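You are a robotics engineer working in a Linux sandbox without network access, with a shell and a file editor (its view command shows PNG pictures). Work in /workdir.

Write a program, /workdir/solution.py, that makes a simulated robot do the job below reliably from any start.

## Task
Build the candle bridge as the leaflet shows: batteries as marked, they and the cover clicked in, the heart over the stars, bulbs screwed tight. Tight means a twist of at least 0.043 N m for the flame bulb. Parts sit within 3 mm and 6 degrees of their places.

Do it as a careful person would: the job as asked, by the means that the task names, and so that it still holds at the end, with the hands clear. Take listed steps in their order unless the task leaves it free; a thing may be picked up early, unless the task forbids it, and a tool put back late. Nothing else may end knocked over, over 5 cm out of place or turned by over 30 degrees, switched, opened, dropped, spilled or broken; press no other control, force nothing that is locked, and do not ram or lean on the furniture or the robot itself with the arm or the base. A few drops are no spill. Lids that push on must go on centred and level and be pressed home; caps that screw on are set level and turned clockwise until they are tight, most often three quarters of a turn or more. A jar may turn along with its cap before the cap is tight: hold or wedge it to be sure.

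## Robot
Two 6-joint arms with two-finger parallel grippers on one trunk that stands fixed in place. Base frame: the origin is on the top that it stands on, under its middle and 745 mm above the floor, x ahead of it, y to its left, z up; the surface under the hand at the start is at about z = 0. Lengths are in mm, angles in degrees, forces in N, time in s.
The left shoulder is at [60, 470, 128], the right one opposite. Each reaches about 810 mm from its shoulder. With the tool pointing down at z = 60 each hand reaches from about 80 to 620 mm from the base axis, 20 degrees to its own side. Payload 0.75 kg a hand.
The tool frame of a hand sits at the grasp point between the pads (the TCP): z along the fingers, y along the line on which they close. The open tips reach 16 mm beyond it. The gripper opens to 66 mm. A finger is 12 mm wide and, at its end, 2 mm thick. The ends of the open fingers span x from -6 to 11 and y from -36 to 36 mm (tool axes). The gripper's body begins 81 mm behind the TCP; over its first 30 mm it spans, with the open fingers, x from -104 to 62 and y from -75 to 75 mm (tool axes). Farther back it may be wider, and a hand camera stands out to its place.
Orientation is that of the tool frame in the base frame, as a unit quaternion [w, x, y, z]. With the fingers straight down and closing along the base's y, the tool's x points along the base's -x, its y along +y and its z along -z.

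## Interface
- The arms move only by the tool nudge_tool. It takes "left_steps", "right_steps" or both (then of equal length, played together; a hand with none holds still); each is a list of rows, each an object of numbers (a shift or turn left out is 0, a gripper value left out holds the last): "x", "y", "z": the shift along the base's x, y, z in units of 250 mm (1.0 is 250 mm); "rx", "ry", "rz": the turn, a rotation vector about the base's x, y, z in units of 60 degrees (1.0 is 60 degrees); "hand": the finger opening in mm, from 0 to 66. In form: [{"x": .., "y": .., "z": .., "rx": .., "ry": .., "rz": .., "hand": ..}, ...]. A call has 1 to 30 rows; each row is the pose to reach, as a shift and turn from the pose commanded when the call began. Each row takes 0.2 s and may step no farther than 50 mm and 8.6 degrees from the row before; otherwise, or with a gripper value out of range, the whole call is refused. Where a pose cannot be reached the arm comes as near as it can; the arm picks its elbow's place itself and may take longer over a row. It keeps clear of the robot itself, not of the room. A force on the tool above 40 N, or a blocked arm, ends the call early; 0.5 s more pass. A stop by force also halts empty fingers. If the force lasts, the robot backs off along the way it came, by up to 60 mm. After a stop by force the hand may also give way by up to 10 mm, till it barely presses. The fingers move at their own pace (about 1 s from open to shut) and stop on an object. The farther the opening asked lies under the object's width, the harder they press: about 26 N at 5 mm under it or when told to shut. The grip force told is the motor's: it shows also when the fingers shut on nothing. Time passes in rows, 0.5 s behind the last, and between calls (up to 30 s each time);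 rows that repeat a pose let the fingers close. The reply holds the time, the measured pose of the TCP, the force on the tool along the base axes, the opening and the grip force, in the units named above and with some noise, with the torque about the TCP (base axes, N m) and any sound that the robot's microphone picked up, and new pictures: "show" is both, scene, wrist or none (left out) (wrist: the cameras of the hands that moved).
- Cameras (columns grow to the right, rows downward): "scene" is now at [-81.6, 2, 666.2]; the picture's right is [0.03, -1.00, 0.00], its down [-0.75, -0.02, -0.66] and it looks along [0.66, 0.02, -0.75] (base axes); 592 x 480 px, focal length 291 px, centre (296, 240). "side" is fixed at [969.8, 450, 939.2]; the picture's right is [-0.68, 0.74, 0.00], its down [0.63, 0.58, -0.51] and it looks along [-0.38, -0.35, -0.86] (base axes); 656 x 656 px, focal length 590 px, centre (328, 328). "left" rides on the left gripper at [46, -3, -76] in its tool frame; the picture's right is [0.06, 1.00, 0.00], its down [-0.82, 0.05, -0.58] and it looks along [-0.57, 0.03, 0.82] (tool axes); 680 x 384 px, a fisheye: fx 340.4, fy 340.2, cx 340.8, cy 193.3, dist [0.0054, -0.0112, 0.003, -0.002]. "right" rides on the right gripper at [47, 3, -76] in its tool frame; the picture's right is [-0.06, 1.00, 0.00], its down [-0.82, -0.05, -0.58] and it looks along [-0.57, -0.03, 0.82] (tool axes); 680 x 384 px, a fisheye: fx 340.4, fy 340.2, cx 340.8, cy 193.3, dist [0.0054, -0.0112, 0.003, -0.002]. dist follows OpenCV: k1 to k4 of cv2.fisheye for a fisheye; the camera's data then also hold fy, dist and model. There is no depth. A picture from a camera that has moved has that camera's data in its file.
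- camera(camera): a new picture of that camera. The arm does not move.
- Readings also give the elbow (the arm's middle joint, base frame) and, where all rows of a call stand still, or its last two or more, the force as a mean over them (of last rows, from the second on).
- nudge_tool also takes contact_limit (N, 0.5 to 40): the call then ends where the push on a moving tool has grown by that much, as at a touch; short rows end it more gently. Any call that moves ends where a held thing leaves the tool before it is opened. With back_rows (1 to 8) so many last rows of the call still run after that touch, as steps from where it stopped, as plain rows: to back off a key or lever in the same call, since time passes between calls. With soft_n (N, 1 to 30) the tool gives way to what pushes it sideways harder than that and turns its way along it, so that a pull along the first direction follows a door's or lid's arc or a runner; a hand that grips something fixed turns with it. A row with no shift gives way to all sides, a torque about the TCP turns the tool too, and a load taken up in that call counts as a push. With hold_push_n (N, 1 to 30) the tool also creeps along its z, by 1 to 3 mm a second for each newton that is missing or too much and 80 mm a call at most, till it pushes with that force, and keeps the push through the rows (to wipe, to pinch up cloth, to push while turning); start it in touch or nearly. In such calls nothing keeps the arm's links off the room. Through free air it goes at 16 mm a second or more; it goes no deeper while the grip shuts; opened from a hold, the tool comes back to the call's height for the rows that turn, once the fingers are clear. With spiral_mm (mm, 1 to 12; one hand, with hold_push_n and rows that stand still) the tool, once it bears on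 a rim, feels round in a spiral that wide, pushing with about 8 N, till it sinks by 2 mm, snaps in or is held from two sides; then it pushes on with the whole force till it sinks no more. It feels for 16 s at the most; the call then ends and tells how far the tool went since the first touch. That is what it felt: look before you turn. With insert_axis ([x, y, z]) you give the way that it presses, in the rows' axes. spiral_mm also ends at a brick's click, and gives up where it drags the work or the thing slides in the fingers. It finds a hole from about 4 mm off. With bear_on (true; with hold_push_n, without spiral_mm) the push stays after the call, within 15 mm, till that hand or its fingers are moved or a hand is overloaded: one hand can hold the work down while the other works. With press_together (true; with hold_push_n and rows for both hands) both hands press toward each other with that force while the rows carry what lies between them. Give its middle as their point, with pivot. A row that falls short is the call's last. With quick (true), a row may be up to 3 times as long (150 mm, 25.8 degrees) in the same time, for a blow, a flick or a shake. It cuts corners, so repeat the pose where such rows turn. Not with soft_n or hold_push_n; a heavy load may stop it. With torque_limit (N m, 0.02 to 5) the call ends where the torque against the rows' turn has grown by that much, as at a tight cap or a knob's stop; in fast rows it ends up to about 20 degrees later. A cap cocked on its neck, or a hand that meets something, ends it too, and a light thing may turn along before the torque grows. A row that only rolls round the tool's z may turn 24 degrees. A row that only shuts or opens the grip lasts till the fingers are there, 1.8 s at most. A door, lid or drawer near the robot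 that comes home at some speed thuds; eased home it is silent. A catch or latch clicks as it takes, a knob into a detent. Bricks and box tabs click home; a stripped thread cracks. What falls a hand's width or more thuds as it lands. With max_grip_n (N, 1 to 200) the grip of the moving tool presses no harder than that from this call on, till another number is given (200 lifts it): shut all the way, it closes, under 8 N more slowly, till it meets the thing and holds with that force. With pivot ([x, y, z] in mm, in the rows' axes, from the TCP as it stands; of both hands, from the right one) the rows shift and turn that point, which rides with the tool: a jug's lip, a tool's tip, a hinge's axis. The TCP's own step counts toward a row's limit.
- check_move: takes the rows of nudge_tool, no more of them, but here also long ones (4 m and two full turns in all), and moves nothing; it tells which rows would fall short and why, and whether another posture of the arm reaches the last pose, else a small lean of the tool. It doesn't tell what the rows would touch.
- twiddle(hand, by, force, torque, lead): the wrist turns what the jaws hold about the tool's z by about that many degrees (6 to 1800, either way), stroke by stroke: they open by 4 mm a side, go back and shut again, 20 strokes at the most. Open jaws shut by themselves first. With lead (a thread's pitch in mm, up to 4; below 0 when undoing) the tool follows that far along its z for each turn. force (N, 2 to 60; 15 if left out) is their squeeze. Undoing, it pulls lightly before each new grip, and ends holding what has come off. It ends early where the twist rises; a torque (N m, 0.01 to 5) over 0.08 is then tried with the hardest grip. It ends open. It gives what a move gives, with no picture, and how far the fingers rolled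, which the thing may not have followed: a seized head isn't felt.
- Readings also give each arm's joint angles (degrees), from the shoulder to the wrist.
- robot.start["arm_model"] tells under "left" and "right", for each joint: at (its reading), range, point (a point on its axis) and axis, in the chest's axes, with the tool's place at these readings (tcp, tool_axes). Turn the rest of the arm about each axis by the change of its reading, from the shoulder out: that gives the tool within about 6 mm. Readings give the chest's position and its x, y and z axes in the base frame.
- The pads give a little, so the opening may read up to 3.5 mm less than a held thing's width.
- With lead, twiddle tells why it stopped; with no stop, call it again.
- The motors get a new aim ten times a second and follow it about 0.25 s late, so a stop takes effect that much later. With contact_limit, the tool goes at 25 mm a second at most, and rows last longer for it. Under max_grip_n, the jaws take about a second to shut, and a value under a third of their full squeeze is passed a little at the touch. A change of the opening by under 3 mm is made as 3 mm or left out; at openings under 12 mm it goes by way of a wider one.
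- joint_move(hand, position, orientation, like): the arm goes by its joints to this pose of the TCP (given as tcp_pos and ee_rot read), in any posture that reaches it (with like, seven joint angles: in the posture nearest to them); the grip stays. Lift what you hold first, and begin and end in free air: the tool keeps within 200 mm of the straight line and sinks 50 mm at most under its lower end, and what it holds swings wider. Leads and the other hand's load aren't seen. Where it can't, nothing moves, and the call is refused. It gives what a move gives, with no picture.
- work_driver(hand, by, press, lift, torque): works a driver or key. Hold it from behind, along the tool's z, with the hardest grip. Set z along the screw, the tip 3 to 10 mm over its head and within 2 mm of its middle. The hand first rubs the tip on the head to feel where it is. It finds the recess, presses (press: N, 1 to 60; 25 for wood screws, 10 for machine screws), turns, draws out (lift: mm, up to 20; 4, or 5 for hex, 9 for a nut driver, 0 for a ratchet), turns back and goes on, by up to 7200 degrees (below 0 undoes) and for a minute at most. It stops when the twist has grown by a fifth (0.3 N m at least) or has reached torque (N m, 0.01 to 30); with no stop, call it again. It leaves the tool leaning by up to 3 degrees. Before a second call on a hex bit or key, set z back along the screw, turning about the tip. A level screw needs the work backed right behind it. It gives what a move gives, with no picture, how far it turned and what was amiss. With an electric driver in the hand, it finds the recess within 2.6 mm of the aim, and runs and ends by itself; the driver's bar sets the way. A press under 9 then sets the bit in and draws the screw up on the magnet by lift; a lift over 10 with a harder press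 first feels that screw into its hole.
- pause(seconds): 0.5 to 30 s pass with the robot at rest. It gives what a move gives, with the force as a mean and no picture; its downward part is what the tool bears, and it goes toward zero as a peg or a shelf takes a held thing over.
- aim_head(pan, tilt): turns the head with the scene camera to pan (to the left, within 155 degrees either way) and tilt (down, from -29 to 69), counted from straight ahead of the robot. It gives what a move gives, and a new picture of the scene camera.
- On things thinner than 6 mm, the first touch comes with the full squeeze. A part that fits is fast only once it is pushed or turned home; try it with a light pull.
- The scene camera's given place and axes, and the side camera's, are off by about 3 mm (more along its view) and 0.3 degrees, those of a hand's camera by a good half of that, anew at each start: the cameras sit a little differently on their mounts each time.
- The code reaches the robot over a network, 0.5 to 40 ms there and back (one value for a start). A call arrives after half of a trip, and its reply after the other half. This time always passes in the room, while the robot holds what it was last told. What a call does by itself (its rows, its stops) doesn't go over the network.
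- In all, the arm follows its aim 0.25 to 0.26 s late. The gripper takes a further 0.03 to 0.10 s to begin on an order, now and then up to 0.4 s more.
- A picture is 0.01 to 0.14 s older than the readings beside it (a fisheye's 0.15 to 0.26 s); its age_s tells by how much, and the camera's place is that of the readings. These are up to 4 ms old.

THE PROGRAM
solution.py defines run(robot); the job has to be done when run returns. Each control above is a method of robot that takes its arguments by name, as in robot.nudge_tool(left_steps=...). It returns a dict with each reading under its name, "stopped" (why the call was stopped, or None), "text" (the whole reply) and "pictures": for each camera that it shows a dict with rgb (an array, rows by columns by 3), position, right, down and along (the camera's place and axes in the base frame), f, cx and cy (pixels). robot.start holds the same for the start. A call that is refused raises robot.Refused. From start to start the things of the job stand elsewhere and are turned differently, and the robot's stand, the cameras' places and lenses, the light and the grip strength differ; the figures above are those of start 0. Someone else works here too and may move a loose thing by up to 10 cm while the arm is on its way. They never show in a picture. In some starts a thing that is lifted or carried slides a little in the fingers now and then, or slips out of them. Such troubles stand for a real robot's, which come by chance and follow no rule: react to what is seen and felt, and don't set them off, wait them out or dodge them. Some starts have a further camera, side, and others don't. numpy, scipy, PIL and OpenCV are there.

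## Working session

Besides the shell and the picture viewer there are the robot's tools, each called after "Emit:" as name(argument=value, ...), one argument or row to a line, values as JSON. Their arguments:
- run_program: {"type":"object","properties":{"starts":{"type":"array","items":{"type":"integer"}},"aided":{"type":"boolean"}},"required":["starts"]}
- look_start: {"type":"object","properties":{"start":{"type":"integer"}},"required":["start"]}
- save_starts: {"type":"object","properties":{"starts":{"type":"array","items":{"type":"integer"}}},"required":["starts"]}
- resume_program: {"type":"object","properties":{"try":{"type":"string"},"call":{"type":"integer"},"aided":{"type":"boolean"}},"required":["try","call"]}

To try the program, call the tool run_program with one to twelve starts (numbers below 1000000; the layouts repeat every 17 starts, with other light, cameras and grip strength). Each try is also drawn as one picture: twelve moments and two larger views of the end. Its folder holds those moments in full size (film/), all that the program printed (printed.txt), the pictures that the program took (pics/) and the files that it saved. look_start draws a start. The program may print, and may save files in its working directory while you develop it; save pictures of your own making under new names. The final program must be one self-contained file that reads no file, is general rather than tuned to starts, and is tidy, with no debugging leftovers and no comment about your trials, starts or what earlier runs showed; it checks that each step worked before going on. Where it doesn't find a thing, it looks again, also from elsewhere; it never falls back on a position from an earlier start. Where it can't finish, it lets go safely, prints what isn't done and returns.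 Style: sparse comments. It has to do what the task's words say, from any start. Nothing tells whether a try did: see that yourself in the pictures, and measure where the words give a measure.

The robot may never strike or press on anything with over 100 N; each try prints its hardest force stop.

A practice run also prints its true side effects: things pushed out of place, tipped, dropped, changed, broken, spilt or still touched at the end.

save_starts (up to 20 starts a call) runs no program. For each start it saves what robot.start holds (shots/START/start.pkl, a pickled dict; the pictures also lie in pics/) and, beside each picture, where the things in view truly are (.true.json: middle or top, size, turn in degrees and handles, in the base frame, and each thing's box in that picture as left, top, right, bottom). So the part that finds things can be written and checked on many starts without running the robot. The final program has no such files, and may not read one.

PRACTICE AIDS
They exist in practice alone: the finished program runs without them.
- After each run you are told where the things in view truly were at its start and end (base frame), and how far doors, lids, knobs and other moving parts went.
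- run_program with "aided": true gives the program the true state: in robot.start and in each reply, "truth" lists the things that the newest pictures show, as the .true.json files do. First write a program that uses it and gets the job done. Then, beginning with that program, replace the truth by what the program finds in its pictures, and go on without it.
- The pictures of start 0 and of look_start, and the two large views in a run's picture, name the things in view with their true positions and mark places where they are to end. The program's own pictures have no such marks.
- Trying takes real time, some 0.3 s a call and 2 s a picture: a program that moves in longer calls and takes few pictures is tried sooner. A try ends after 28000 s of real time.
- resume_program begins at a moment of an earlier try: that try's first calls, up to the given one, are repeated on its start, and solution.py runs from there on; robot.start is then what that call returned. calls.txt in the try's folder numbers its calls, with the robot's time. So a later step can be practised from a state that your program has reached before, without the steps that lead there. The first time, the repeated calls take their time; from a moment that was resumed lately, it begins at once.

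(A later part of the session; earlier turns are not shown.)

```bash
cd /workdir; cat src/60_steps.py
```

```text
# ---------------------------------------------------------------- the job

ORDER = (4, 0, 3, 1, 2)
PECKS = [(0, 0), (0, 0), (1, 0), (-1, 0), (0, 1), (0, -1), (1, 1), (-1, -1), (1, -1), (-1, 1)]
SLANTS = range(46, 60, 2)
LEAFLET_SHIFT, THREAD, PROUD = 40., 1080., 2.5
SHAPES = {'ring': ring_shape, 'sleeve': sleeve_shape, 'bulb': bulb_shape}
# Places for the left camera, in the plinth's frame.
BEFORE, BESIDE, NEARER = (150, -170, 230), (255, -48, 248), (60, -135, 215)
# For each part that goes on a post: grip height and reach, opening, width, squeeze, the height at which it sits on
# its step, and the depths at which it may be let go.
DRESSING = {'ring': (1.5, TIPS, 48, 36, 15, 0, (62, 50, 35, 22, 12)),
            'sleeve': (40, TIPS, 38, 21.8, 15, RING_FLOOR, (62, 50, 35)),
            'bulb': (BELLY, at(z=-10), 34, 19.4, 10, POST_TALL - LOOSE_DEPTH, (LOOSE_DEPTH + 1,))}


def by_wall(T, side, tilt):
    """The tool's pose for holding the plinth by a long wall of its bay."""
    return level(T) @ at(0, 33.1 * side, 35) @ downward(180, tilt) @ at(-2.5)


def threading(pose, head, depth):
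    """The poses that a hand passes with a part for a post; pose(z) holds the part that high over the post."""
    return [shifted(pose(18), turn(Z * head)[:3, 0] * 12), pose(4), pose(-depth)]


def far_reaching(hold):
    return abs(hold.keywords['tilt']) >= 24


def tilt_of(place):
    """The tilt at which a hand holds a round part upright."""
    return np.degrees(np.arctan2(-place[0, 2], -place[2, 2]))


class Job(Hands):
    def __init__(self, robot):
        super().__init__(robot)
        self.cover = self.arch = self.marks = self.stars_outward = None
        self.cells, self.parts = [], {}
        self.turned, self.twists = dict.fromkeys(ORDER, 0.), {arm.side: [] for arm in self.arms}

    def survey(self):
        for arm in self.arms:
            arm.go(arm.within(up(arm.pose, max(0, 330 - arm.pose[2, 3]))))
            arm.go(self.home(arm), 45.)
            arm.find_fingertips()
        view = self.head_view()
        self.things = []
        self.plinth, *self.trays, self.leaflet = (
            self.add(kind, shape, self.spot(kind, shape, view)) for kind, shape in (
                ('plinth', plinth_shape()), ('left tray', tray_shape()), ('right tray', tray_shape()),
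                ('leaflet', leaflet_shape())))
        left, right = (tray.pose for tray in self.trays)

        def part(kind, shape, tray, x, y, yaw=0):
            return self.add(kind, shape, tray @ flat(x, y, TRAY_Z, yaw) @ RESTS[kind])
        self.cells = [part('battery', cell_shape(), right, x, 74, 90) for x in (-25, 45, 115)]
        self.cover = part('cover', cover_shape(), right, 0, -10, 180)
        self.arch = part('arch', arch_shape(), right, 0, -86.5, 180)
        self.parts = {kind: {i: part(kind, SHAPES[kind](), left, 64 * (n - 2), y) for n, i in enumerate(ORDER)}
                      for kind, y in zip(SHAPES, (-75, 0, 75))}

    # ---- making room

    def strain(self, berth, leaflet):
        """How far the hands would have to tilt for a plinth there, against what each step can bear."""
        rim = carry(leaflet, SHEET_RIM)

        def tilt(arm, x, heights, head=None):
            point = carry(berth, (x, 0, 0))
            for angle in range(0, 60, 2):
                T = at(*point) @ downward(arm.bearing(point) if head is None else head, angle) @ TIPS
                if all(arm.reaches(up(T, z), 10) and arm.elbow_room(up(T, z), rim) > 8 for z in heights):
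                    return angle
            return 60
        tops = ARCH_Z + np.array(STEPS) + POST_TALL
        shares = [tilt(self.right, SEATS[2], (15, 50), 90) / 34, tilt(self.right, 0, (130, 158), 90) / 26]
        shares += [tilt(self.left, POSTS[i], tops[i] + np.array([-15, 50]), -78) / (27, 32)[i] for i in (0, 1)]
        shares += [min(tilt(arm, POSTS[i], [tops[i] + 7]) for arm in self.arms) / 10 for i in (1, 2)]
        return np.linalg.norm(shares, 4)

    def berth(self, leaflet):
        """The least strain, and the pose along the leaflet's foot and between the trays at which the plinth has it."""
        room = Shape().add(tray_shape(), self.trays[0].pose).add(tray_shape(), self.trays[1].pose)
        outline = skin((-168, -38, 1), (168, 38, 12), 12)
        poses = [leaflet @ flat(38 + 13, y - leaflet[1, 3], 0, 90) for y in range(-120, 160, 5)]
        poses = [T for T in poses if room.gap(carry(T, outline)).min() > 10][::2]
        if not poses:
            raise Trouble('no room for the plinth')
        return min(((self.strain(T, leaflet), T) for T in poses), key=lambda pair: pair[0])

    def make_room(self):
        """Where the leaflet stands in the way of an arm, slides it a little toward the middle."""
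        leaflet, origin = self.leaflet, self.leaflet.origin
        side = np.sign(origin[1, 3] - 45)
        if self.berth(origin)[0] < self.berth(origin @ at(y=-side * LEAFLET_SHIFT))[0] + .12:
            return
        arm = self.left if side > 0 else self.right
        for _ in range(3):
            self.park(arm)
            leaflet.put(None, self.spot('leaflet', leaflet.shape))
            rest = LEAFLET_SHIFT + side * (inv(origin) @ leaflet.pose)[1, 3]
            if -5 < rest < 12:
                return
            self.face(arm, leaflet.pose, (90, side * 90, 400), (-173, -side * 6, 0))
            # The sheet is too poor a gauge for the arm to keep what it learns from it.
            calibration = arm.errors, arm.covariance.copy()
            self.sight(arm, leaflet)
            hold = leaflet.pose @ at(SHEET[2, 0], side * 70, SHEET[2, 2]) @ turn(-Y * 30) @ downward(-side * 90)
            hold = hold @ at(z=20) @ TIPS
            self.travel(arm, hold @ at(z=-55))
            arm.go(hold, 12.)
            arm.settle(hold, 1., 2.)
            arm.fingers(0, max_grip_n=12)
            arm.glide(shifted(hold, leaflet.pose[:3, 1] * -side * rest), 5.)
            arm.fingers(50)
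            leaflet.put(None, leaflet.pose @ at(y=-side * rest))
            arm.go(arm.pose @ at(z=-55), 15.)
            arm.errors, arm.covariance = calibration
        raise Trouble('the leaflet did not slide')

    def carry_plinth(self):
        """Brings the plinth to where both hands reach all of it."""
        arm, plinth = self.left, self.plinth
        berth = self.berth(self.leaflet.pose)[1]

        def lifts(tilt):
            return [up(by_wall(T, -1, tilt), z) for T in (plinth.pose, berth) for z in (0, 25)]
        for _ in range(5):
            if arm.held is not plinth:
                self.locate(arm, plinth, yaw_of(plinth.pose) - 180)
                miss = twist_between(berth, plinth.pose)
                if norm(miss[:2]) < 9 and abs(miss[5]) < 3:
                    return
                if not any(all(arm.reaches(T, 40) for T in lifts(tilt)) for tilt in TILTS[:15]):
                    self.draw_plinth(berth @ at(y=-70))
                    continue
                tilt = self.choose(arm, TILTS, lifts, [plinth], 26, ease=40)
                self.grasp(arm, plinth, lambda T: by_wall(T, -1, tilt), 26, 9.8, 35)
                arm.go(up(arm.pose, 24), 6.)
            self.inspect(arm)
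            arm.go(up(berth, 24) @ inv(plinth.place), 12.)
            self.inspect(arm)
            arm.glide(berth @ inv(plinth.place), 6.)
            self.leave_plinth(berth)
        raise Trouble('the plinth is off its berth')

    def draw_plinth(self, goal):
        """Slides the plinth by the near wall of its bay, when it is too far off to be lifted."""
        arm, plinth = self.left, self.plinth

        def ends(option):
            return [leaning(by_wall(T, 1, option[1]), option[0]) for T in (plinth.pose, goal)]
        lean, tilt = self.choose(arm, list(product((0, 8, -8, 16, -16), TILTS[:18])), ends, [plinth], 26, ease=35)
        self.grasp(arm, plinth, lambda T: by_wall(T, 1, tilt), 26, 9.8, 35, 10, lean)
        arm.glide(up(leaning(by_wall(goal, 1, tilt), lean), 2), 8.)
        self.leave_plinth(plinth.pose)

    def leave_plinth(self, T):
        self.release(self.left, 26, None, flat(*pos(T)[:2], 0, yaw_of(T)))
        self.plinth.doubt = 6.
        self.left.go(self.left.pose @ at(z=-40), 15.)

    def read_plinth(self):
        """Sees which way each battery is marked, and on which side the stars are."""
        arm, plinth = self.left, self.plinth
        self.face(arm, plinth.pose, (0, -100, 190), (0, 90, 0))
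        view, end = arm.look(), lattice((14, 17, 20), range(-6, 7, 2), [8])
        self.need(arm, plinth, view, SURE)
        blues = [contrast(view, BLUE, plinth.pose @ at(x), end * (-1, 1, 1), end) for x in SEATS]
        if min(map(abs, blues)) < .08:
            raise Trouble('the marks are unclear')
        self.marks = [0 if blue > 0 else 180 for blue in blues]
        plinth.shape = plinth_shape(self.marks)
        stars = lattice(np.arange(-2, 3) * 33.3, [-38], (19, 21))
        self.stars_outward = contrast(view, RED, plinth.pose, stars + X * 16.6, stars) > .12
        self.park(arm)

    # ---- batteries, cover and arch

    def posture(self, place, hold, height, skip, opening, fits=lambda hold: True):
        """The first fitting hold with which the right hand can bring a thing to its place."""
        holds = [partial(hold, spin=spin, tilt=way * tilt)
                 for spin, way in ((0, 1), (180, -1), (180, 1), (0, -1)) for tilt in TILTS]
        return self.choose(self.right, list(filter(fits, holds)),
                           lambda hold: [up(hold(self.plinth.pose @ place), z) for z in (0, height)], skip, opening)

    def takes(self, thing, hold):
        return all(self.right.reaches(hold(thing.pose) @ at(z=-d), 4) for d in (0, 45))

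    def offset(self, arm, thing, view=None):
        """How a part is seen to lie from its place on the plinth, as a twist; None if it does not show there."""
        if view is None:
            view = arm.look()
            self.need(arm, self.plinth, view)
        for rise in (3, 25):
            give = slack(1.2, rise, 2, .5)
            fit = self.fit(arm, view, thing.shape, up(thing.pose, rise - 3), give, [thing], camera=False)
            if fit.good(.5, 12):
                return twist_between(thing.pose, fit.pose)
        return None

    def take_cell(self, cell, place):
        arm, plinth = self.right, self.plinth

        def hold(T, spin, tilt):
            # A shallow grip keeps the fingers off the walls of the bay.
            return T @ downward(spin, tilt) @ at(-2.5, 0, -11.5 - .1 * abs(tilt))
        posture = partial(self.posture, place, hold, 34, [plinth, *self.cells], 26)
        try:
            self.locate(arm, cell, yaw_of(cell.pose))
            cell.put(None, level(cell.pose) @ turn(Y * (angle_between(cell.pose[:3, 0], Z) - 90)))
            end = lattice((15, 17, 19), (-4, 0, 4), [12.5])
            if contrast(arm.view, LIGHT, cell.pose, end, end * (-1, 1, 1) - 13.5 * X) < 0:
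                cell.put(None, cell.pose @ flat(-13.5, 0, 0, 180))
                raise Trouble('the battery lies the other way round')
            miss = twist_between(plinth.pose @ place, cell.pose)
            if norm(miss[:2]) < 3.5 and norm(miss[3:]) < 9:
                cell.put(plinth, place)
                return
            grip = posture(lambda hold: self.takes(cell, hold)
                           and (not cell.askew or self.clearance(arm, [hold(cell.pose)], [cell], 42)[0] > 1))
        except OutOfReach:
            self.relay(arm, cell, posture(far_reaching))
            raise
        self.grasp(arm, cell, grip, 42, 26, 35)
        arm.go(up(arm.pose, 35), 15.)

    def fit_cell(self, cell, seat):
        arm, plinth = self.right, self.plinth
        place = flat(SEATS[seat], 0, SEAT_Z, self.marks[seat])

        def goal(along=0.):
            return plinth.pose @ at(along) @ place @ inv(cell.place)
        if cell.host is None:
            self.take_cell(cell, place)
        if cell.host is arm:
            self.travel(arm, arm.within(up(goal(), 35) @ at(z=-24)), 17.)
            self.need(arm, plinth, self.inspect(arm))
            arm.go(up(goal(), 36), 15.)
            self.need(arm, plinth, self.inspect(arm))
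            for along in (0, 2, -2, 4, -4):
                arm.settle(up(goal(along), 30))
                arm.glide(up(goal(along), 6), 6.)
                if cell.pose[2, 3] < SEAT_Z + 11.7:
                    break
                arm.go(up(goal(along), 32), 8.)
            else:
                raise Trouble('the battery caught on a contact')
            self.press(arm, goal(along), low=goal()[2, 3] + 5)
            if not arm.snapped and cell.pose[2, 3] > SEAT_Z + 6.5:
                raise Trouble('the battery did not enter its clips')
            self.release(arm, 29, plinth, place)
            arm.go(arm.pose @ at(z=-45), 10.)
        for x in (0, 14, -14):
            top = carry(cell.pose, (x, 0, 12))
            if arm.snapped or self.tamp(arm, top, yaw_of(plinth.pose), 12, PUSHES, [plinth, *self.cells]) > 5.5:
                break
        miss = self.offset(arm, cell)
        if not arm.snapped and (miss is None or miss[2] > 1):
            self.lose(cell)
            raise Trouble('the battery did not click in')

    def observe(self, stand):
        self.face(self.left, self.plinth.pose, stand, (20, 0, PLINTH_TOP))

    def watch(self, give):
        """Measures with the left camera how the right hand's load lies to the plinth; returns the remaining doubt."""
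        eye, thing, plinth = self.left, self.right.held, self.plinth
        view = eye.look()
        host = self.fit(eye, view, self.whole(plinth), plinth.pose, slack(2., .2, .05, .5), self.parts_of(plinth))
        if not host.good(.45, 40):
            raise Trouble('the plinth is not where it was')
        view.pose = plinth.pose @ inv(host.pose) @ host.camera
        sight = pos(thing.pose) - pos(view.pose)
        blur = np.c_[lever(pos(thing.pose) - pos(plinth.pose)) @ host.spread(), np.r_[.008 * sight, 0, 0, 0]]
        fit = self.fit(eye, view, thing.shape, thing.pose, np.c_[give, blur], [thing], camera=False)
        if not fit.good(SURE, 30):
            give = np.diag([6., 6., 6., 4., 4., 4.])
            fit = self.fit(eye, view, thing.shape, thing.pose, np.c_[give, blur], [thing], camera=False)
        if not fit.good(.45, 30):
            raise Trouble(f'the {thing.kind} sits badly in the fingers')
        self.reseat(self.right, twisted(thing.pose, give @ fit.z[:6]))
        left = give @ np.linalg.inv(fit.information + np.eye(len(fit.z)))[:6, :6] @ give.T
        return np.linalg.cholesky(left + np.diag([.4, .4, .4, .15, .15, .15]) ** 2)

    def bring(self, place, height, stand, margin):
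        """Posts the left camera at a stand, then carries the right hand's load over its place."""
        self.observe(stand)
        self.plinth.doubt = 6.
        self.need(self.left, self.plinth)
        self.travel(self.right, up(self.plinth.pose @ place, height) @ inv(self.right.held.place), margin)
< truncated lines 294-370 >
...turn T @ at(z=87) @ downward(spin, tilt) @ TIPS
        if arch.host is None:
            self.locate(arm, arch, yaw_of(arch.pose))
            hold = self.posture(place, by_middle, 30, [arch], 24, partial(self.takes, arch))
            self.grasp(arm, arch, hold, 44, 24, 45)
            arm.go(up(arm.pose, 32), 10.)
        if arch.host is arm:
            self.bring(place, 30, BESIDE, 22.)
            for aside, spin in PECKS:
                goal = self.align(place @ flat(0, .9 * aside, 0, .4 * spin), TENON + 6, [BESIDE])
                arm.glide(up(goal, TENON - 10), 3.)
                if arch.pose[2, 3] < ARCH_Z + TENON - 6.5:
                    break
                arm.go(up(goal, TENON + 6), 6.)
            else:
                raise Trouble('the tenons did not enter')
            arm.glide(goal, 3.)
            self.watch(np.diag([1., 1., 1., .5, .5, .5]))
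            for force in PUSHES[:5]:
                arm.bear(up(goal, arm.pose[2, 3] - goal[2, 3]), force)
                if arch.pose[2, 3] < ARCH_Z + 2.5:
                    break
            if arch.pose[2, 3] > ARCH_Z + 8:
                raise Trouble('the tenons are stuck')
            self.release(arm, 44, plinth, place)
            arm.go(arm.within(arm.pose @ at(z=-100)), 15.)
        miss = self.review(arch)
        if miss is None:
            raise Trouble('the arch is not on the plinth')
        if miss[2] > PROUD:
            self.tamp(arm, carry(arch.pose, (0, 0, STEPS[2])), yaw_of(plinth.pose), 17, PUSHES[:5], [arch])
            raise Trouble('the arch stood proud')

    # ---- rings, sleeves and bulbs

    def review(self, thing):
        """Looks at a part on the bridge, from more places unless it is plainly home; returns its least offset."""
        misses = []
        self.park(self.right)
        for stand in (BEFORE, NEARER, BESIDE):
            self.face(self.left, self.plinth.pose, stand, pos(inv(self.plinth.pose) @ thing.pose))
            miss = self.offset(self.left, thing)
            misses += [] if miss is None else [miss]
            if misses and misses[-1][2] < PROUD:
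                break
        return min(misses, key=lambda miss: miss[2], default=None)

    def post(self, i):
        """The top of a post."""
        return self.arch.pose @ at(POSTS[i], 0, STEPS[i] + POST_TALL)

    def find_post(self, arm, i, view):
        self.need(arm, self.plinth, view)
        fit = self.fit(arm, view, post_shape(), self.post(i) @ at(z=-POST_TALL), slack(1., .3, .2, 0), [self.arch],
                       camera=False)
        return fit.pose @ at(z=POST_TALL) if fit.good(.5, 10) else self.post(i)

    def peer(self, arm, i, poses, head):
        """The pose, shifted as little as may be from one of these, from which a post's top shows past the load."""
        socket = carry(self.post(i), skin((-10, -10, -14), (10, 10, 2), 5))
        shifts = carry(turn(Z * head), lattice(range(-56, 33, 8), range(-32, 33, 8), [0]))
        options = [(arm.view.clear(carry(inv(shifted(T, shift) @ arm.mount), socket)).mean() - norm(shift) / 200,
                    shifted(T, shift)) for T in poses for shift in shifts if arm.reaches(shifted(T, shift), 2)]
        options.sort(key=lambda option: -option[0])
        return self.choose(arm, [T for _, T in options[:40]], lambda T: [T], ease=14, load=True)

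    def stack(self, i):
        return [self.parts[kind][i] for kind in DRESSING]

    def headings(self, arm, i):
        """A hand's headings at a post, the easiest first."""
        side, bearing = np.sign(arm.base[1, 3]), arm.bearing(pos(self.post(i)))
        return sorted(side * np.arange(-110, -5, 8), key=lambda head: abs(head - (bearing - side * 90) / 2))

    def take_part(self, part, i):
        arm = self.left
        grip, reach, opening, width, squeeze, _, depths = DRESSING[part.kind]

        def hold(T, head, tilt):
            return T @ at(z=grip) @ downward(head, tilt) @ (reach if tilt in TILTS else at(z=-10))

        def onto_post(option):
            return threading(lambda z: hold(at(*pos(self.post(i)) + Z * z), *option), option[0], depths[-1])

        def easiest(tilts):
            options = [(head, tilt) for tilt in tilts for head in self.headings(arm, i)]
            return self.choose(arm, options, onto_post, self.stack(i), width + 6)[1]
        try:
            self.locate(arm, part, 0)
            # A part that lies on its side is taken aslant, and goes on its post with the hand aslant the other way.
            fallen = lean_of(part.pose) > 45
            tilt = easiest(SLANTS if fallen else TILTS)
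            head = self.choose(arm, [0] if fallen else sorted(range(-135, 136, 15), key=abs),
                               lambda h: [hold(part.pose, h, tilt) @ at(z=-d) for d in (0, 35)], [part], opening)
        except OutOfReach:
            if part.askew and (part.kind == 'ring' or lean_of(part.pose) > 45):
                self.relay(arm, part, partial(hold, head=0, tilt=easiest(TILTS if part.kind == 'ring' else SLANTS)))
            raise
        self.grasp(arm, part, lambda T: hold(T, head, tilt), opening, width, 35, squeeze)
        arm.go(up(arm.pose, 30), 15.)

    def thread_part(self, arm, part, i):
        """Lowers the held part over its post as far as the hand can go."""
        *_, width, _, _, depths = DRESSING[part.kind]

        def over(top, head, height):
            T = upright(downward(head, tilt_of(part.place)) @ part.place)
            return at(*(pos(top) + Z * height - pos(T))) @ T @ inv(part.place)

        def passes(head):
            return threading(partial(over, self.post(i), head), head, depths[-1])
        self.inspect(arm)
        try:
            head = self.choose(arm, self.headings(arm, i), passes, self.stack(i), width + 6)
        except OutOfReach:
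            heads = arm.bearing(pos(self.post(i))) + np.array(sorted(range(-160, 161, 20), key=abs))
            head = self.choose(arm, heads, lambda head: passes(head)[1:], self.stack(i), width + 6)
        self.travel(arm, self.peer(arm, i, [self.tucked(arm, over(self.post(i), head, z)) for z in (50, 60)], head))
        self.sight(arm, self.plinth, self.inspect(arm))
        for peck in PECKS:
            self.travel(arm, self.peer(arm, i, [over(self.post(i), head, z) for z in (12, 20)], head))
            top = shifted(self.find_post(arm, i, self.inspect(arm)), np.r_[peck, 0])
            arm.go(over(top, head, 6), 8.)
            arm.settle(over(top, head, 5), .3)
            arm.glide(over(top, head, -7), 2.5)
            if part.pose[2, 3] < top[2, 3] - 3.5:
                break
            arm.go(over(top, head, 8), 6.)
        else:
            raise Trouble(f'the {part.kind} did not go on')
        depth = self.choose(arm, depths, lambda d: [over(top, head, -d)], self.stack(i), width + 6)
        arm.glide(over(top, head, -depth), 6.)
        if part.pose[2, 3] > top[2, 3] - min(depth - 3.5, 12):
            raise Trouble(f'the {part.kind} caught on its post')

    def dress(self, kind, i):
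        part = self.parts[kind][i]
        arm = self.right if part.host is self.right else self.left
        *_, width, _, height, _ = DRESSING[kind]
        seat = at(POSTS[i], 0, STEPS[i] + height)
        if part.lost and norm(pos(inv(self.post(i)) @ part.pose)[:2]) < 8:
            part.put(self.arch, seat)
        self.park(self.other(arm))
        if part.host is None:
            self.take_part(part, i)
        if part.host is arm:
            self.thread_part(arm, part, i)
            self.release(arm, width + 7, self.arch, seat)
            self.turned[i] = 0.
            self.withdraw(arm)
        if kind == 'sleeve':
            # Up here it stands against the white leaflet.
            part.shape = sleeve_shape(ANY, ANY)
        miss = self.review(part)
        if miss is None:
            part.shape = SHAPES[kind]()
            self.lose(part)
            self.search(arm, part)
            raise Trouble(f'the {kind} fell off')
        if miss[2] > PROUD and kind != 'bulb':
            rim = carry(part.pose, Z * (RING_FLOOR if kind == 'ring' else 65))
            self.tamp(arm, rim + miss[:3], self.headings(arm, i)[0], 16, PUSHES[:2], [self.arch, *self.stack(i)])
            raise Trouble(f'the {kind} stood proud')

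    def stroke_for(self, arm, i, tilt):
        """The longest run of headings through which the hand can roll round a bulb at that tilt."""
        belly, toward = carry(self.parts['bulb'][i].pose, Z * BELLY), arm.bearing(pos(self.post(i)))
        own = [*self.stack(i), self.other(arm)]
        best, run = [], []
        for off in range(160, -161, -10):
            T = at(*belly) @ downward(toward + off, tilt, toward) @ at(z=-10)
            free = (tilt * abs(np.sin(off * RAD)) < 6.5 and arm.reaches(T, 7)
                    and self.clearance(arm, [T], own, 28)[0] > 4)
            run = run + [toward + off] if free else []
            best = max(best, run, key=len)
        return best

    def find_bulb(self, arm, i, give):
        """Fits a bulb near where it stands in its socket after the turns that it has had."""
        bulb, view = self.parts['bulb'][i], arm.look()
        bulb.place[2, 3] = STEPS[i] + POST_TALL - np.interp(self.turned[i], (0, THREAD), (LOOSE_DEPTH, TIGHT_DEPTH))
        self.sight(arm, self.plinth, view)
        return Fit(view, bulb.shape, bulb.pose, give, camera=False)

    def check_thread(self, arm, i, opening):
        """A gripped bulb that has left its socket would fall; it stays in the hand, to be set in again."""
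        bulb, fit = self.parts['bulb'][i], self.find_bulb(arm, i, slack(4, 4, 12, 0))
        seen, miss = fit.good(.6, 25), twist_between(bulb.pose, fit.pose)
        if (norm(miss[:3]) > 4.5 or norm(miss[3:]) > 12) if seen else abs(arm.opening - opening) > .6:
            arm.hold(bulb, inv(arm.pose) @ (fit.pose if seen else bulb.pose))
            raise Trouble('the bulb came out of its socket')

    def screw(self, i):
        bulb = self.parts['bulb'][i]
        if bulb.host is not self.arch:
            self.dress('bulb', i)
        for tilt, arm in ((tilt, arm) for tilt in range(0, 20, 2) for arm in self.arms):
            heads = self.stroke_for(arm, i, tilt)
            if len(heads) > 4:
                break
        else:
            raise Trouble('no arm reaches the bulb')
        self.park(self.other(arm))
        toward = arm.bearing(pos(self.post(i)))

        def hold(T, head=heads[0]):
            return at(*carry(T, Z * BELLY)) @ downward(head, tilt, toward) @ at(z=-10)

        def seen():
            for _ in range(2):
                fit = self.find_bulb(arm, i, slack(1.5, 1.5, 1.5, 0))
                if fit.good(.45, 15):
                    return fit.pose
            self.lose(bulb)
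            raise Trouble('the bulb is not in its socket')
        middle = heads[len(heads) // 2]
        self.overlook(arm, carry(bulb.pose, Z * 50), toward, 25)
        T = seen()
        arm.fingers(30)
        self.travel(arm, self.tucked(arm, up(hold(T, middle), 42)))
        arm.go(hold(T, middle), 10.)
        arm.roll(middle - heads[0])
        squeeze, proof = 10, 0
        while self.turned[i] < 2 * THREAD + 300:
            arm.settle(hold(seen()), .35, 1.)
            arm.fingers(0, max_grip_n=squeeze)
            opening, loose = arm.opening, self.turned[i] < 200
            if not 15 < opening < 21:
                raise Trouble('missed the bulb')
            arm.bear(arm.pose, 4 if loose else 2)
            rolled, tight = self.stroke(arm, heads[0] - heads[-1], THREAD - 180 - self.turned[i])
            self.turned[i] += rolled
            arm.rest()
            if loose:
                self.check_thread(arm, i, opening)
            arm.fingers(28)
            # A stop counts once it has held through fresh grips; an early one has to hold through more.
            proof = proof + 1 + (self.turned[i] > THREAD - 60) if tight else 0
            if proof >= 4:
                arm.roll(heads[0] - middle - rolled)
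                self.withdraw(arm)
                return
            arm.roll(-rolled)
            squeeze += 2 * (self.turned[i] > THREAD + 270 and not tight)
        raise Trouble('the bulb does not come tight')

    def stroke(self, arm, length, free):
        """Rolls the held bulb on, in long strides while it is sure to be free; tells how far, and if it came tight."""
        rolled, earlier = 0, self.twists[arm.side]
        while rolled + 20 <= length:
            stride = min(60 if rolled < free else 20, length - rolled)
            arm.roll(stride)
            rolled += stride
            usual, twists = np.median(earlier + [.04] * 3), [arm.twist]
            while twists[0] > usual + .04 and len(twists) < 6:
                arm.roll(2.)
                rolled += 2
                twists.append(arm.twist)
            if len(twists) > 1 and np.mean(twists[1:]) > usual + .05:
                return rolled, True
            if free > -180:
                earlier.append(twists[0])
        return rolled, False

    def look_over(self):
        """The bulbs hold all else on the posts."""
        for i, bulb in self.parts['bulb'].items():
            if self.review(bulb) is None:
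                raise Trouble(f'bulb {i + 1} has left its socket')

    # ---- the whole

    def steps(self):
        yield 'survey', self.survey
        yield 'making room', self.make_room
        yield 'plinth', self.carry_plinth
        yield 'markings', self.read_plinth
        for seat, cell in enumerate(self.cells):
            yield f'battery {seat + 1}', partial(self.fit_cell, cell, seat)
        yield 'cover', self.fit_cover
        yield 'heart', self.face_heart
        yield 'arch', self.fit_arch
        for kind in DRESSING:
            for i in ORDER:
                yield f'{kind} {i + 1}', partial(self.dress, kind, i)
                if kind == 'bulb':
                    yield f'tightening bulb {i + 1}', partial(self.screw, i)
        yield 'last look', self.look_over

    def attempt(self, name, step, tries=8):
        for again in range(tries):
            try:
                if again:
                    self.recover()
                if again in (3, 6) and self.plinth and self.plinth.host is None:
                    self.search(self.left, self.plinth)
                step()
                return True
            except (Trouble, self.robot.Refused, ValueError, cv2.error) as trouble:
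                print(f'{name}: {trouble}')
        return False

    def finish(self):
        for arm in self.arms:
            if not self.attempt('clearing the hands', partial(self.set_back, arm), 3) and arm.held:
                print(f'the {arm.side} hand still holds the {arm.held.kind}')


def run(robot):
    job = Job(robot)
    failed = next((name for name, step in job.steps() if not job.attempt(name, step)), None)
    job.finish()
    print(f'not done: {failed} and all steps after it' if failed else 'the candle bridge is built')
```

```bash
cd /workdir; sed -n 290,375p src/60_steps.py
```

```text
        self.observe(stand)
        self.plinth.doubt = 6.
        self.need(self.left, self.plinth)
        self.travel(self.right, up(self.plinth.pose @ place, height) @ inv(self.right.held.place), margin)

    def align(self, place, height, stands):
        """Hovers with the right hand's load over its place on the plinth, guided by the left camera."""
        arm, thing = self.right, self.right.held

        def goal():
            return self.plinth.pose @ place @ inv(thing.place)
        give = np.diag([2.5, 2.5, 2.5, 1.5, 1.5, 1.5])
        for stand in stands:
            self.observe(stand)
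            give = self.watch(give)
        for _ in range(3):
            miss = twist_between(arm.pose, up(goal(), height))
            arm.go(up(goal(), height), 6.)
            arm.settle(up(goal(), height), .3)
            if norm(miss[:2]) < 1.5 and abs(miss[5]) < .5:
                break
            give = self.watch(give)
        return goal()

    def take_cover(self, place):
        arm, cover = self.right, self.cover

        def by_tab(T, spin, tilt):
            return T @ at(z=5.5) @ downward(spin, tilt) @ TIPS
        posture = partial(self.posture, place, by_tab, 24, [cover, self.plinth, *self.cells], 12)
        try:
            self.locate(arm, cover, yaw_of(cover.pose))
            if cover.askew and abs(wrap(yaw_of(cover.pose) - arm.bearing(pos(cover.pose)))) > 90:
                cover.put(None, cover.pose @ turn(Z * 180))
            hold = posture(partial(self.takes, cover))
            lean = self.choose(arm, (0, -6, 6, -9, 9, -12, 12, -15, 15),
                               lambda a: [leaning(hold(cover.pose), a) @ at(z=-d) for d in (0, 30)], [cover], 30)
        except OutOfReach:
            self.relay(arm, cover, posture(far_reaching))
            raise
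        self.grasp(arm, cover, hold, 30, 12, 30, lean=lean)
        cover.shape = cover_shape(ANY)
        arm.go(arm.pose @ at(z=-40), 15.)
        # Drawn away from the arch, it need not be raised over it to be turned.
        aside = max(0, self.arch.pose[1, 3] + 200 - cover.pose[1, 3])
        self.travel(arm, self.tucked(arm, shifted(arm.pose, (0, aside, max(0, 125 - arm.pose[2, 3])))))

    def fit_cover(self):
        arm, plinth, cover = self.right, self.plinth, self.cover
        place = at(z=PLINTH_TOP)
        if cover.host is None:
            self.take_cover(place)
        if cover.host is arm:
            self.bring(place, 22, BEFORE, 12.)
            goal = self.align(place, 12, [BEFORE, BESIDE])
            arm.glide(up(goal, 3), 4.)
            self.press(arm, goal, (2, *PUSHES))
            if not arm.snapped:
                raise Trouble('the cover did not click in')
            self.release(arm, 30, plinth, place)
            arm.go(arm.pose @ at(z=-45), 10.)
            self.offset(self.left, cover)

    def face_heart(self):
        """Finds the arch, and turns its frame so that it carries the heart to the side of the stars."""
        arm, arch = self.right, self.arch
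        self.locate(arm, arch, yaw_of(arch.pose))
        if arch.pose[1, 1] > 0:
            arch.put(None, arch.pose @ turn(Z * 180))
        self.face(arm, arch.pose, (40, -140, 210), (0, 0, 85))
        view, heart = arm.look(), lattice((-4, 0, 4), [-12], (84, 88))
        self.need(arm, arch, view, SURE)
        if (contrast(view, RED, arch.pose, heart, np.r_[heart + X * 22, heart - X * 22]) > .4) != self.stars_outward:
            arch.put(None, arch.pose @ turn(Z * 180))

    def fit_arch(self):
        arm, plinth, arch = self.right, self.plinth, self.arch
        place = at(z=ARCH_Z)

        def by_middle(T, spin, tilt):
            return T @ at(z=87) @ downward(spin, tilt) @ TIPS
        if arch.host is None:
            self.locate(arm, arch, yaw_of(arch.pose))
            hold = self.posture(place, by_middle, 30, [arch], 24, partial(self.takes, arch))
            self.grasp(arm, arch, hold, 44, 24, 45)
            arm.go(up(arm.pose, 32), 10.)
```

```bash
cd /workdir; cat src/50_job.py
```

```text
# ---------------------------------------------------------------- handling

PINCH = np.array([2.5, 0, 12])
PUSHES = (4, 8, 12, 16, 20, 24, 28)
# For each large thing: its possible headings, and where on the bench to seek it.
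LARGE = {'plinth': (range(0, 180, 4), (230, 720), (-620, 620)),
         'left tray': (range(-44, 46, 3), (230, 720), (100, 700)),
         'right tray': (range(-44, 46, 3), (230, 720), (-700, 0)),
         'leaflet': (range(-20, 21, 2), (0, 330), (-420, 420))}
# For each thing that may fall: a frame at the place to take it by as it lies, and its width and length there.
HANDLES = {'battery': (at(), 26, 50), 'cover': (at(z=11), 12, 190), 'ring': (at(z=7), 36, 36),
           'sleeve': (at(z=32.5) @ turn(Y * -90), 21.8, 65), 'bulb': (at(z=25) @ turn(Y * -90), 19.4, 50)}
LOOKOUTS = lattice((300, 440, 580), range(-585, 600, 130), [0])


def leaning(T, lean):
    """A tool pose, leant toward one of its fingers."""
    return T @ at(*PINCH) @ turn(X * lean) @ at(*-PINCH)


class Hands(Bench):
    def head_view(self, pan=0., tilt=48.):
        return View(self.robot.aim_head(pan=pan, tilt=tilt)['pictures']['scene'])

    def spot(self, kind, shape, view=None):
        """Finds one of the large things with the head camera."""
        for aim in ((0, 48), (0, 40), (15, 55), (-15, 55)):
            view = view or self.head_view(*aim)
            (T, cover), = scan(view, kind.split()[-1], *LARGE[kind])
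            fit = Fit(view, shape, T @ at(x=94 * (kind == 'leaflet')), slack(10, 0, 0, 3))
            if cover > .3 and fit.good(.4):
                return fit.pose
            view = None
        raise Trouble(f'the {kind} is not in sight')

    def face(self, arm, T, eye, target):
        """Brings the camera of an open hand to a point of the frame T, looking at another."""
        pose = self.tucked(arm, vantage(arm, carry(T, eye), carry(T, target)))
        if norm(twist_between(arm.pose, pose)) > 8:
            self.travel(arm, pose)
        if arm.opening < OPEN - 3:
            arm.fingers(OPEN)

    def overlook(self, arm, point, head, away=85.):
        """Holds the open hand over a point."""
        def pose(option):
            return at(*point) @ downward(*option[:2]) @ TIPS @ at(z=-away - option[2])
        heads = head, head - 25, head + 25, arm.bearing(point)
        options = [(head, tilt, more) for more, head, tilt in product((0, 40, 80), heads, TILTS[::2])]
        self.travel(arm, pose(self.choose(arm, options, lambda option: [pose(option)], opening=OPEN)))
        if arm.opening < OPEN - 3:
            arm.fingers(OPEN)

    def locate(self, arm, thing, head):
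        """Measures a thing from above; if it is gone, searches for it."""
        for last in (thing.lost, True):
            if last:
                self.search(arm, thing)
                self.park(self.other(arm))
            corners = carry(thing.pose, np.vstack(thing.shape.corners))
            top = np.r_[(corners.min(0) + corners.max(0))[:2] / 2, corners[:, 2].max()]
            self.overlook(arm, top + carry(turn(Z * head), -12 * X), head, 70)
            if (self.need if last else self.sight)(arm, thing, least=SURE):
                return

    def ground(self, thing, points):
        """The height on which a thing would come to rest at each point."""
        levels = [(tray, TRAY_LONG, TRAY_WIDE, TRAY_Z) for tray in self.trays] + [(self.plinth, 336, 76, PLINTH_TOP)]
        if thing.kind == 'battery':
            levels.append((self.plinth, 184, 56, CLIPS_Z))
        heights = np.zeros(points.shape[:-1])
        for under, long, wide, height in levels:
            within = (abs(carry(inv(under.pose), points)[..., :2]) < (long / 2, wide / 2)).all(-1)
            heights = np.where(within & (under is not thing), height, heights)
        return heights

    def lose(self, thing):
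        """Notes that a thing has fallen."""
        point = pos(thing.pose)
        thing.put(None, flat(*point[:2], self.ground(thing, point), yaw_of(thing.pose)) @ RESTS.get(thing.kind, at()))
        thing.lost = True

    def search(self, arm, thing):
        """Looks all round for a thing that is not where it was."""
        if thing.kind in LARGE:
            for each in self.arms:
                self.park(each)
            found = self.spot(thing.kind, self.whole(thing))
            thing.put(None, found @ turn(Z * 180 * (abs(wrap(yaw_of(found) - yaw_of(thing.pose))) > 90)), 6.)
            return
        last, tried = pos(thing.pose), []
        for point in [last, *sorted(LOOKOUTS, key=lambda point: norm(point - last))]:
            for guess in (pos(fit.pose) for fit in self.recognise(arm, thing, point, 220, .5)):
                if all(norm(guess - other) > 25 for other in tried):
                    tried.append(guess)
                    for fit in self.recognise(arm, thing, guess, 40, .7):
                        thing.put(None, fit.pose, 6.)
                        thing.shape, thing.askew = fit.shape, True
                        return
        raise Trouble(f'the {thing.kind} is nowhere to be seen')

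    def recognise(self, arm, thing, point, span, least):
        """Looks at the ground round a point; returns the fits of a small thing that may lie there, the best first."""
        if norm((point - pos(arm.base))[:2]) > 620:
            arm = self.left if point[1] > 0 else self.right
        self.park(self.other(arm))
        head, height = arm.bearing(point), self.ground(thing, point) + PATCHES[thing.kind][1]
        try:
            self.overlook(arm, carry(flat(*point[:2], height, head), (-20 - span / 6, 0, 0)), head, 60 + span / 2)
        except Trouble:
            return []
        view, fits = arm.look(), []
        others = self.obstacles(arm, [thing], point[None], 400)
        view.blocker.add(others, inv(view.pose), edges=False)
        shapes = (cover_shape(GREY), cover_shape(ANY)) if thing.kind == 'cover' else (thing.shape,)
        for way in (way for way in RESTS if way.endswith(thing.kind)):
            long, wide = PATCHES[way][2:]
            yaws = yaw_of(thing.pose) + (np.arange(-90, 90, 10) if long > wide else np.zeros(1))
            xs, ys = point[:2, None] + (-span, span)
            spots = scan(view, way, yaws, xs, ys, 2 + span // 70, partial(self.ground, thing))
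            starts = [T @ turn(Z * spin) @ RESTS[way] @ turn(Y * pitch) for T, cover in spots if cover > .12
                      for spin, pitch in [(0, 0), *TUMBLES.get(way, ())]]
            fits += [Fit(view, shape, T, slack(10, 8, 10, 12), camera=False) for T in starts for shape in shapes]
        twins = [pos(other.pose) for other in self.things if other.kind == thing.kind and other is not thing]

        def likely(fit):
            # The marks in the bay look like batteries, and the leaflet has pictures of all parts.
            place = pos(fit.pose)
            in_bay = span < 100 and self.ground(thing, place) == CLIPS_Z
            x, y, _ = carry(inv(self.leaflet.pose), place)
            return (fit.good(least, 45 if in_bay else 25) and fit.extent() > 24 and (x > 0 or abs(y) > SHEET[1, 1])
                    and coloured(fit.lining(), PATCHES[thing.kind][0]).mean() > .12
                    and all(norm(place - twin) > 19 for twin in twins))
        return sorted(filter(likely, fits), key=lambda fit: fit.seen / 2 - fit.matched)

    def grasp(self, arm, thing, hold, opening, width, away, squeeze=200, lean=0.):
        """Takes a thing; hold(pose) gives the tool's pose for it."""
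        def aim(away=0.):
            return leaning(hold(thing.pose), lean) @ at(z=-away)
        self.travel(arm, aim(away))
        self.need(arm, thing, least=SURE)
        arm.fingers(opening)
        arm.settle(aim(away), 1., 3.)
        arm.go(aim(4), 12.)
        arm.settle(aim(), .6, 1.2, tries=6)
        arm.fingers(0, max_grip_n=squeeze)
        if not width - 4.5 < arm.opening < width + 2 + abs(lean) / 3:
            raise Trouble(f'missed the {thing.kind}')
        # The jaws centre and square the thing; what remains of the miss is a slide and a turn between them.
        miss = inv(arm.pose) @ hold(thing.pose)
        slide = np.r_[carry(miss, PINCH) - PINCH, rotvec(miss)] * (1, 0, 1, 0, 1, 0)
        arm.hold(thing, twisted(inv(hold(thing.pose)) @ thing.pose, slide, PINCH))

    def clearings(self, thing):
        """Poses at which a thing would lie on open ground, the nearest first."""
        rest = RESTS.get('fallen ' + thing.kind, RESTS[thing.kind])
        places = lattice(range(400, 561, 25), range(-125, 226, 35), [0])
        room = self.obstacles(self.left, [thing, *self.arms], places, 130)
        corners = np.vstack(thing.shape.corners)
        hull = skin(corners.min(0), corners.max(0), 20)
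        places = sorted(places[room.gap(places + Z * 10) > 50], key=lambda place: norm(place - pos(thing.pose)))
        poses = [flat(*place, yaw) @ rest for place in places for yaw in range(0, 360, 30)]
        return [T for T in poses if room.gap(carry(T, hull)).min() > 15]

    def relay(self, taker, thing, hold):
        """Moves a thing that lies in a tight spot to open ground, where an arm has room for that hold."""
        handle, across, along = HANDLES[thing.kind]

        def by_handle(T, spin, tilt, lean, shift):
            return leaning(T @ handle @ at(shift) @ downward(spin, tilt) @ at(-2.5, 0, -11.5), lean)

        def passes(T, hold):
            return [hold(T) @ at(z=-d) for d in (0, 35)]

        def serves(arm, poses, opening):
            return (all(arm.reaches(T, 20) for T in poses)
                    and self.clearance(arm, poses, [thing, *self.arms], opening).min() > 3)
        spots = self.clearings(thing)
        # Failing a spot that suits the taker, any will do as a stage on the way.
        spots = ([spot for spot in spots if serves(taker, passes(spot, hold), 48)]
                 + sorted(spots, key=lambda spot: norm(pos(spot) - pos(taker.base))))
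        shifts = (0, 12, -12) if thing.kind in ('battery', 'sleeve') else (0,)
        grips = [(across, (0, 180), (0, 10, -10, 20, -20), shifts)] + [(along, (90, -90), (0,), (0,))] * (along < 57)
        # The fingers may reach down the sloping rim of a tray and, if need be, graze the walls of the battery bay.
        skips = [[thing, *self.trays], [thing, self.plinth]][:1 + (self.ground(thing, pos(thing.pose)) == CLIPS_Z)]
        for skip, arm, (width, spins, leans, shifts) in product(skips, (taker, self.other(taker)), grips):
            options = [partial(by_handle, spin=spin, tilt=sign * tilt, lean=lean, shift=shift)
                       for tilt, lean, shift, sign, spin in product(range(0, 49, 12), leans, shifts, (1, -1), spins)]
            try:
                grip = self.choose(arm, options, partial(passes, thing.pose), [*skip, *self.arms], width + 9, 45)
            except OutOfReach:
                continue
            for spot in spots:
                if serves(arm, passes(spot, grip), width + 12):
                    self.park(self.other(arm))
                    self.locate(arm, thing, arm.bearing(pos(thing.pose)))
                    self.grasp(arm, thing, grip, width + 9, width, 35, 15)
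                    arm.go(up(arm.pose, 30), 10.)
                    thing.origin = up(spot, -1)
                    self.set_back(arm)
                    return
        raise Trouble(f'the {thing.kind} lies where no hand gets at it')

    def play(self, arm, sizes=(2, .5, 2, 2, 3, 1.5)):
        """The twists that the held thing may take in the fingers."""
        T = arm.pose
        return lever(pos(arm.held.pose) - carry(T, PINCH)) @ np.kron(np.eye(2), T[:3, :3]) @ np.diag(sizes)

    def reseat(self, arm, T):
        """Takes in the pose at which the held thing is seen, unless the fingers could not hold it so."""
        place = inv(arm.pose) @ T
        if norm(carry(place @ inv(arm.grip), PINCH) - PINCH) > 20:
            arm.held.place = arm.grip
            raise Trouble(f'the {arm.held.kind} sits badly in the fingers')
        arm.held.place = place

    def inspect(self, arm):
        """A picture in which it is measured how the held thing sits in the fingers."""
        view, thing = arm.look(), arm.held
        fit = Fit(view, thing.shape, thing.pose, self.play(arm), camera=False)
        if not fit.good(SURE):
            wider = Fit(view, thing.shape, thing.pose, 3 * self.play(arm), camera=False)
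            fit = wider if wider.share > fit.share + .08 else fit
        if not fit.good(.45, 10):
            raise Trouble(f'the {thing.kind} sits badly in the fingers')
        self.reseat(arm, fit.pose)
        view.blocker.add(thing.shape, inv(view.pose) @ fit.pose, edges=False)
        return view

    def release(self, arm, opening, host, place):
        arm.rest()
        arm.let_go().put(host, place)
        arm.fingers(opening)

    def press(self, arm, goal, forces=PUSHES, low=-np.inf):
        """Pushes down ever harder until something snaps, or the hand stalls below a height."""
        for force in forces:
            height = arm.pose[2, 3]
            if arm.snapped or not arm.bear(up(goal, height - goal[2, 3]), force):
                return
            if height - 1 < arm.pose[2, 3] < low:
                return

    def tamp(self, arm, point, head, opening, forces, skip):
        """Presses on a point with the tips of the empty fingers; tells how high over it they stayed."""
        def pose(tilt, height=0.):
            return at(*point) @ at(z=height) @ downward(head, tilt) @ at(-2.5 - min(tilt / 2, 4.5), 0, -17)
        tilt = self.choose(arm, TILTS, lambda t: [pose(t, z) for z in (0, 30)], skip, opening)
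        self.travel(arm, pose(tilt, 30))
        arm.fingers(opening)
        arm.go(pose(tilt, 14), 8.)
        arm.settle(pose(tilt, 12), .7, 2.)
        arm.glide(pose(tilt), 4.)
        self.press(arm, pose(tilt), forces)
        height = arm.pose[2, 3] - pose(tilt)[2, 3]
        arm.rest()
        arm.go(pose(tilt, 30), 8.)
        return height

    def withdraw(self, arm):
        """Rises until the hand and its load are clear."""
        arm.rest()
        for _ in range(4):
            if self.clearance(arm, [arm.pose], [self.leaflet])[0] > 18:
                break
            arm.glide(self.tucked(arm, up(arm.pose, 24), 2), 8.)

    def recover(self):
        for thing in self.things:
            thing.doubt = max(thing.doubt, 8.)
        for arm in self.arms:
            if arm.dropped:
                self.lose(arm.dropped)
                arm.dropped = None
            if not arm.held and arm.opening < 45:
                arm.fingers(max(arm.opening, arm.span) + 6)
            self.withdraw(arm)

    def set_back(self, arm):
        """Returns what a hand holds to where it was taken from, and clears the hand."""
        if not arm.held and arm.opening < 45:
            arm.fingers(max(arm.opening, arm.span) + 6)
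        self.withdraw(arm)
        if arm.held:
            thing = arm.held
            goal = thing.origin @ inv(arm.grip)
            self.travel(arm, self.tucked(arm, up(goal, 30)))
            arm.glide(goal, 5.)
            self.release(arm, arm.span + 12, None, thing.origin)
            self.withdraw(arm)
        self.park(arm)
```

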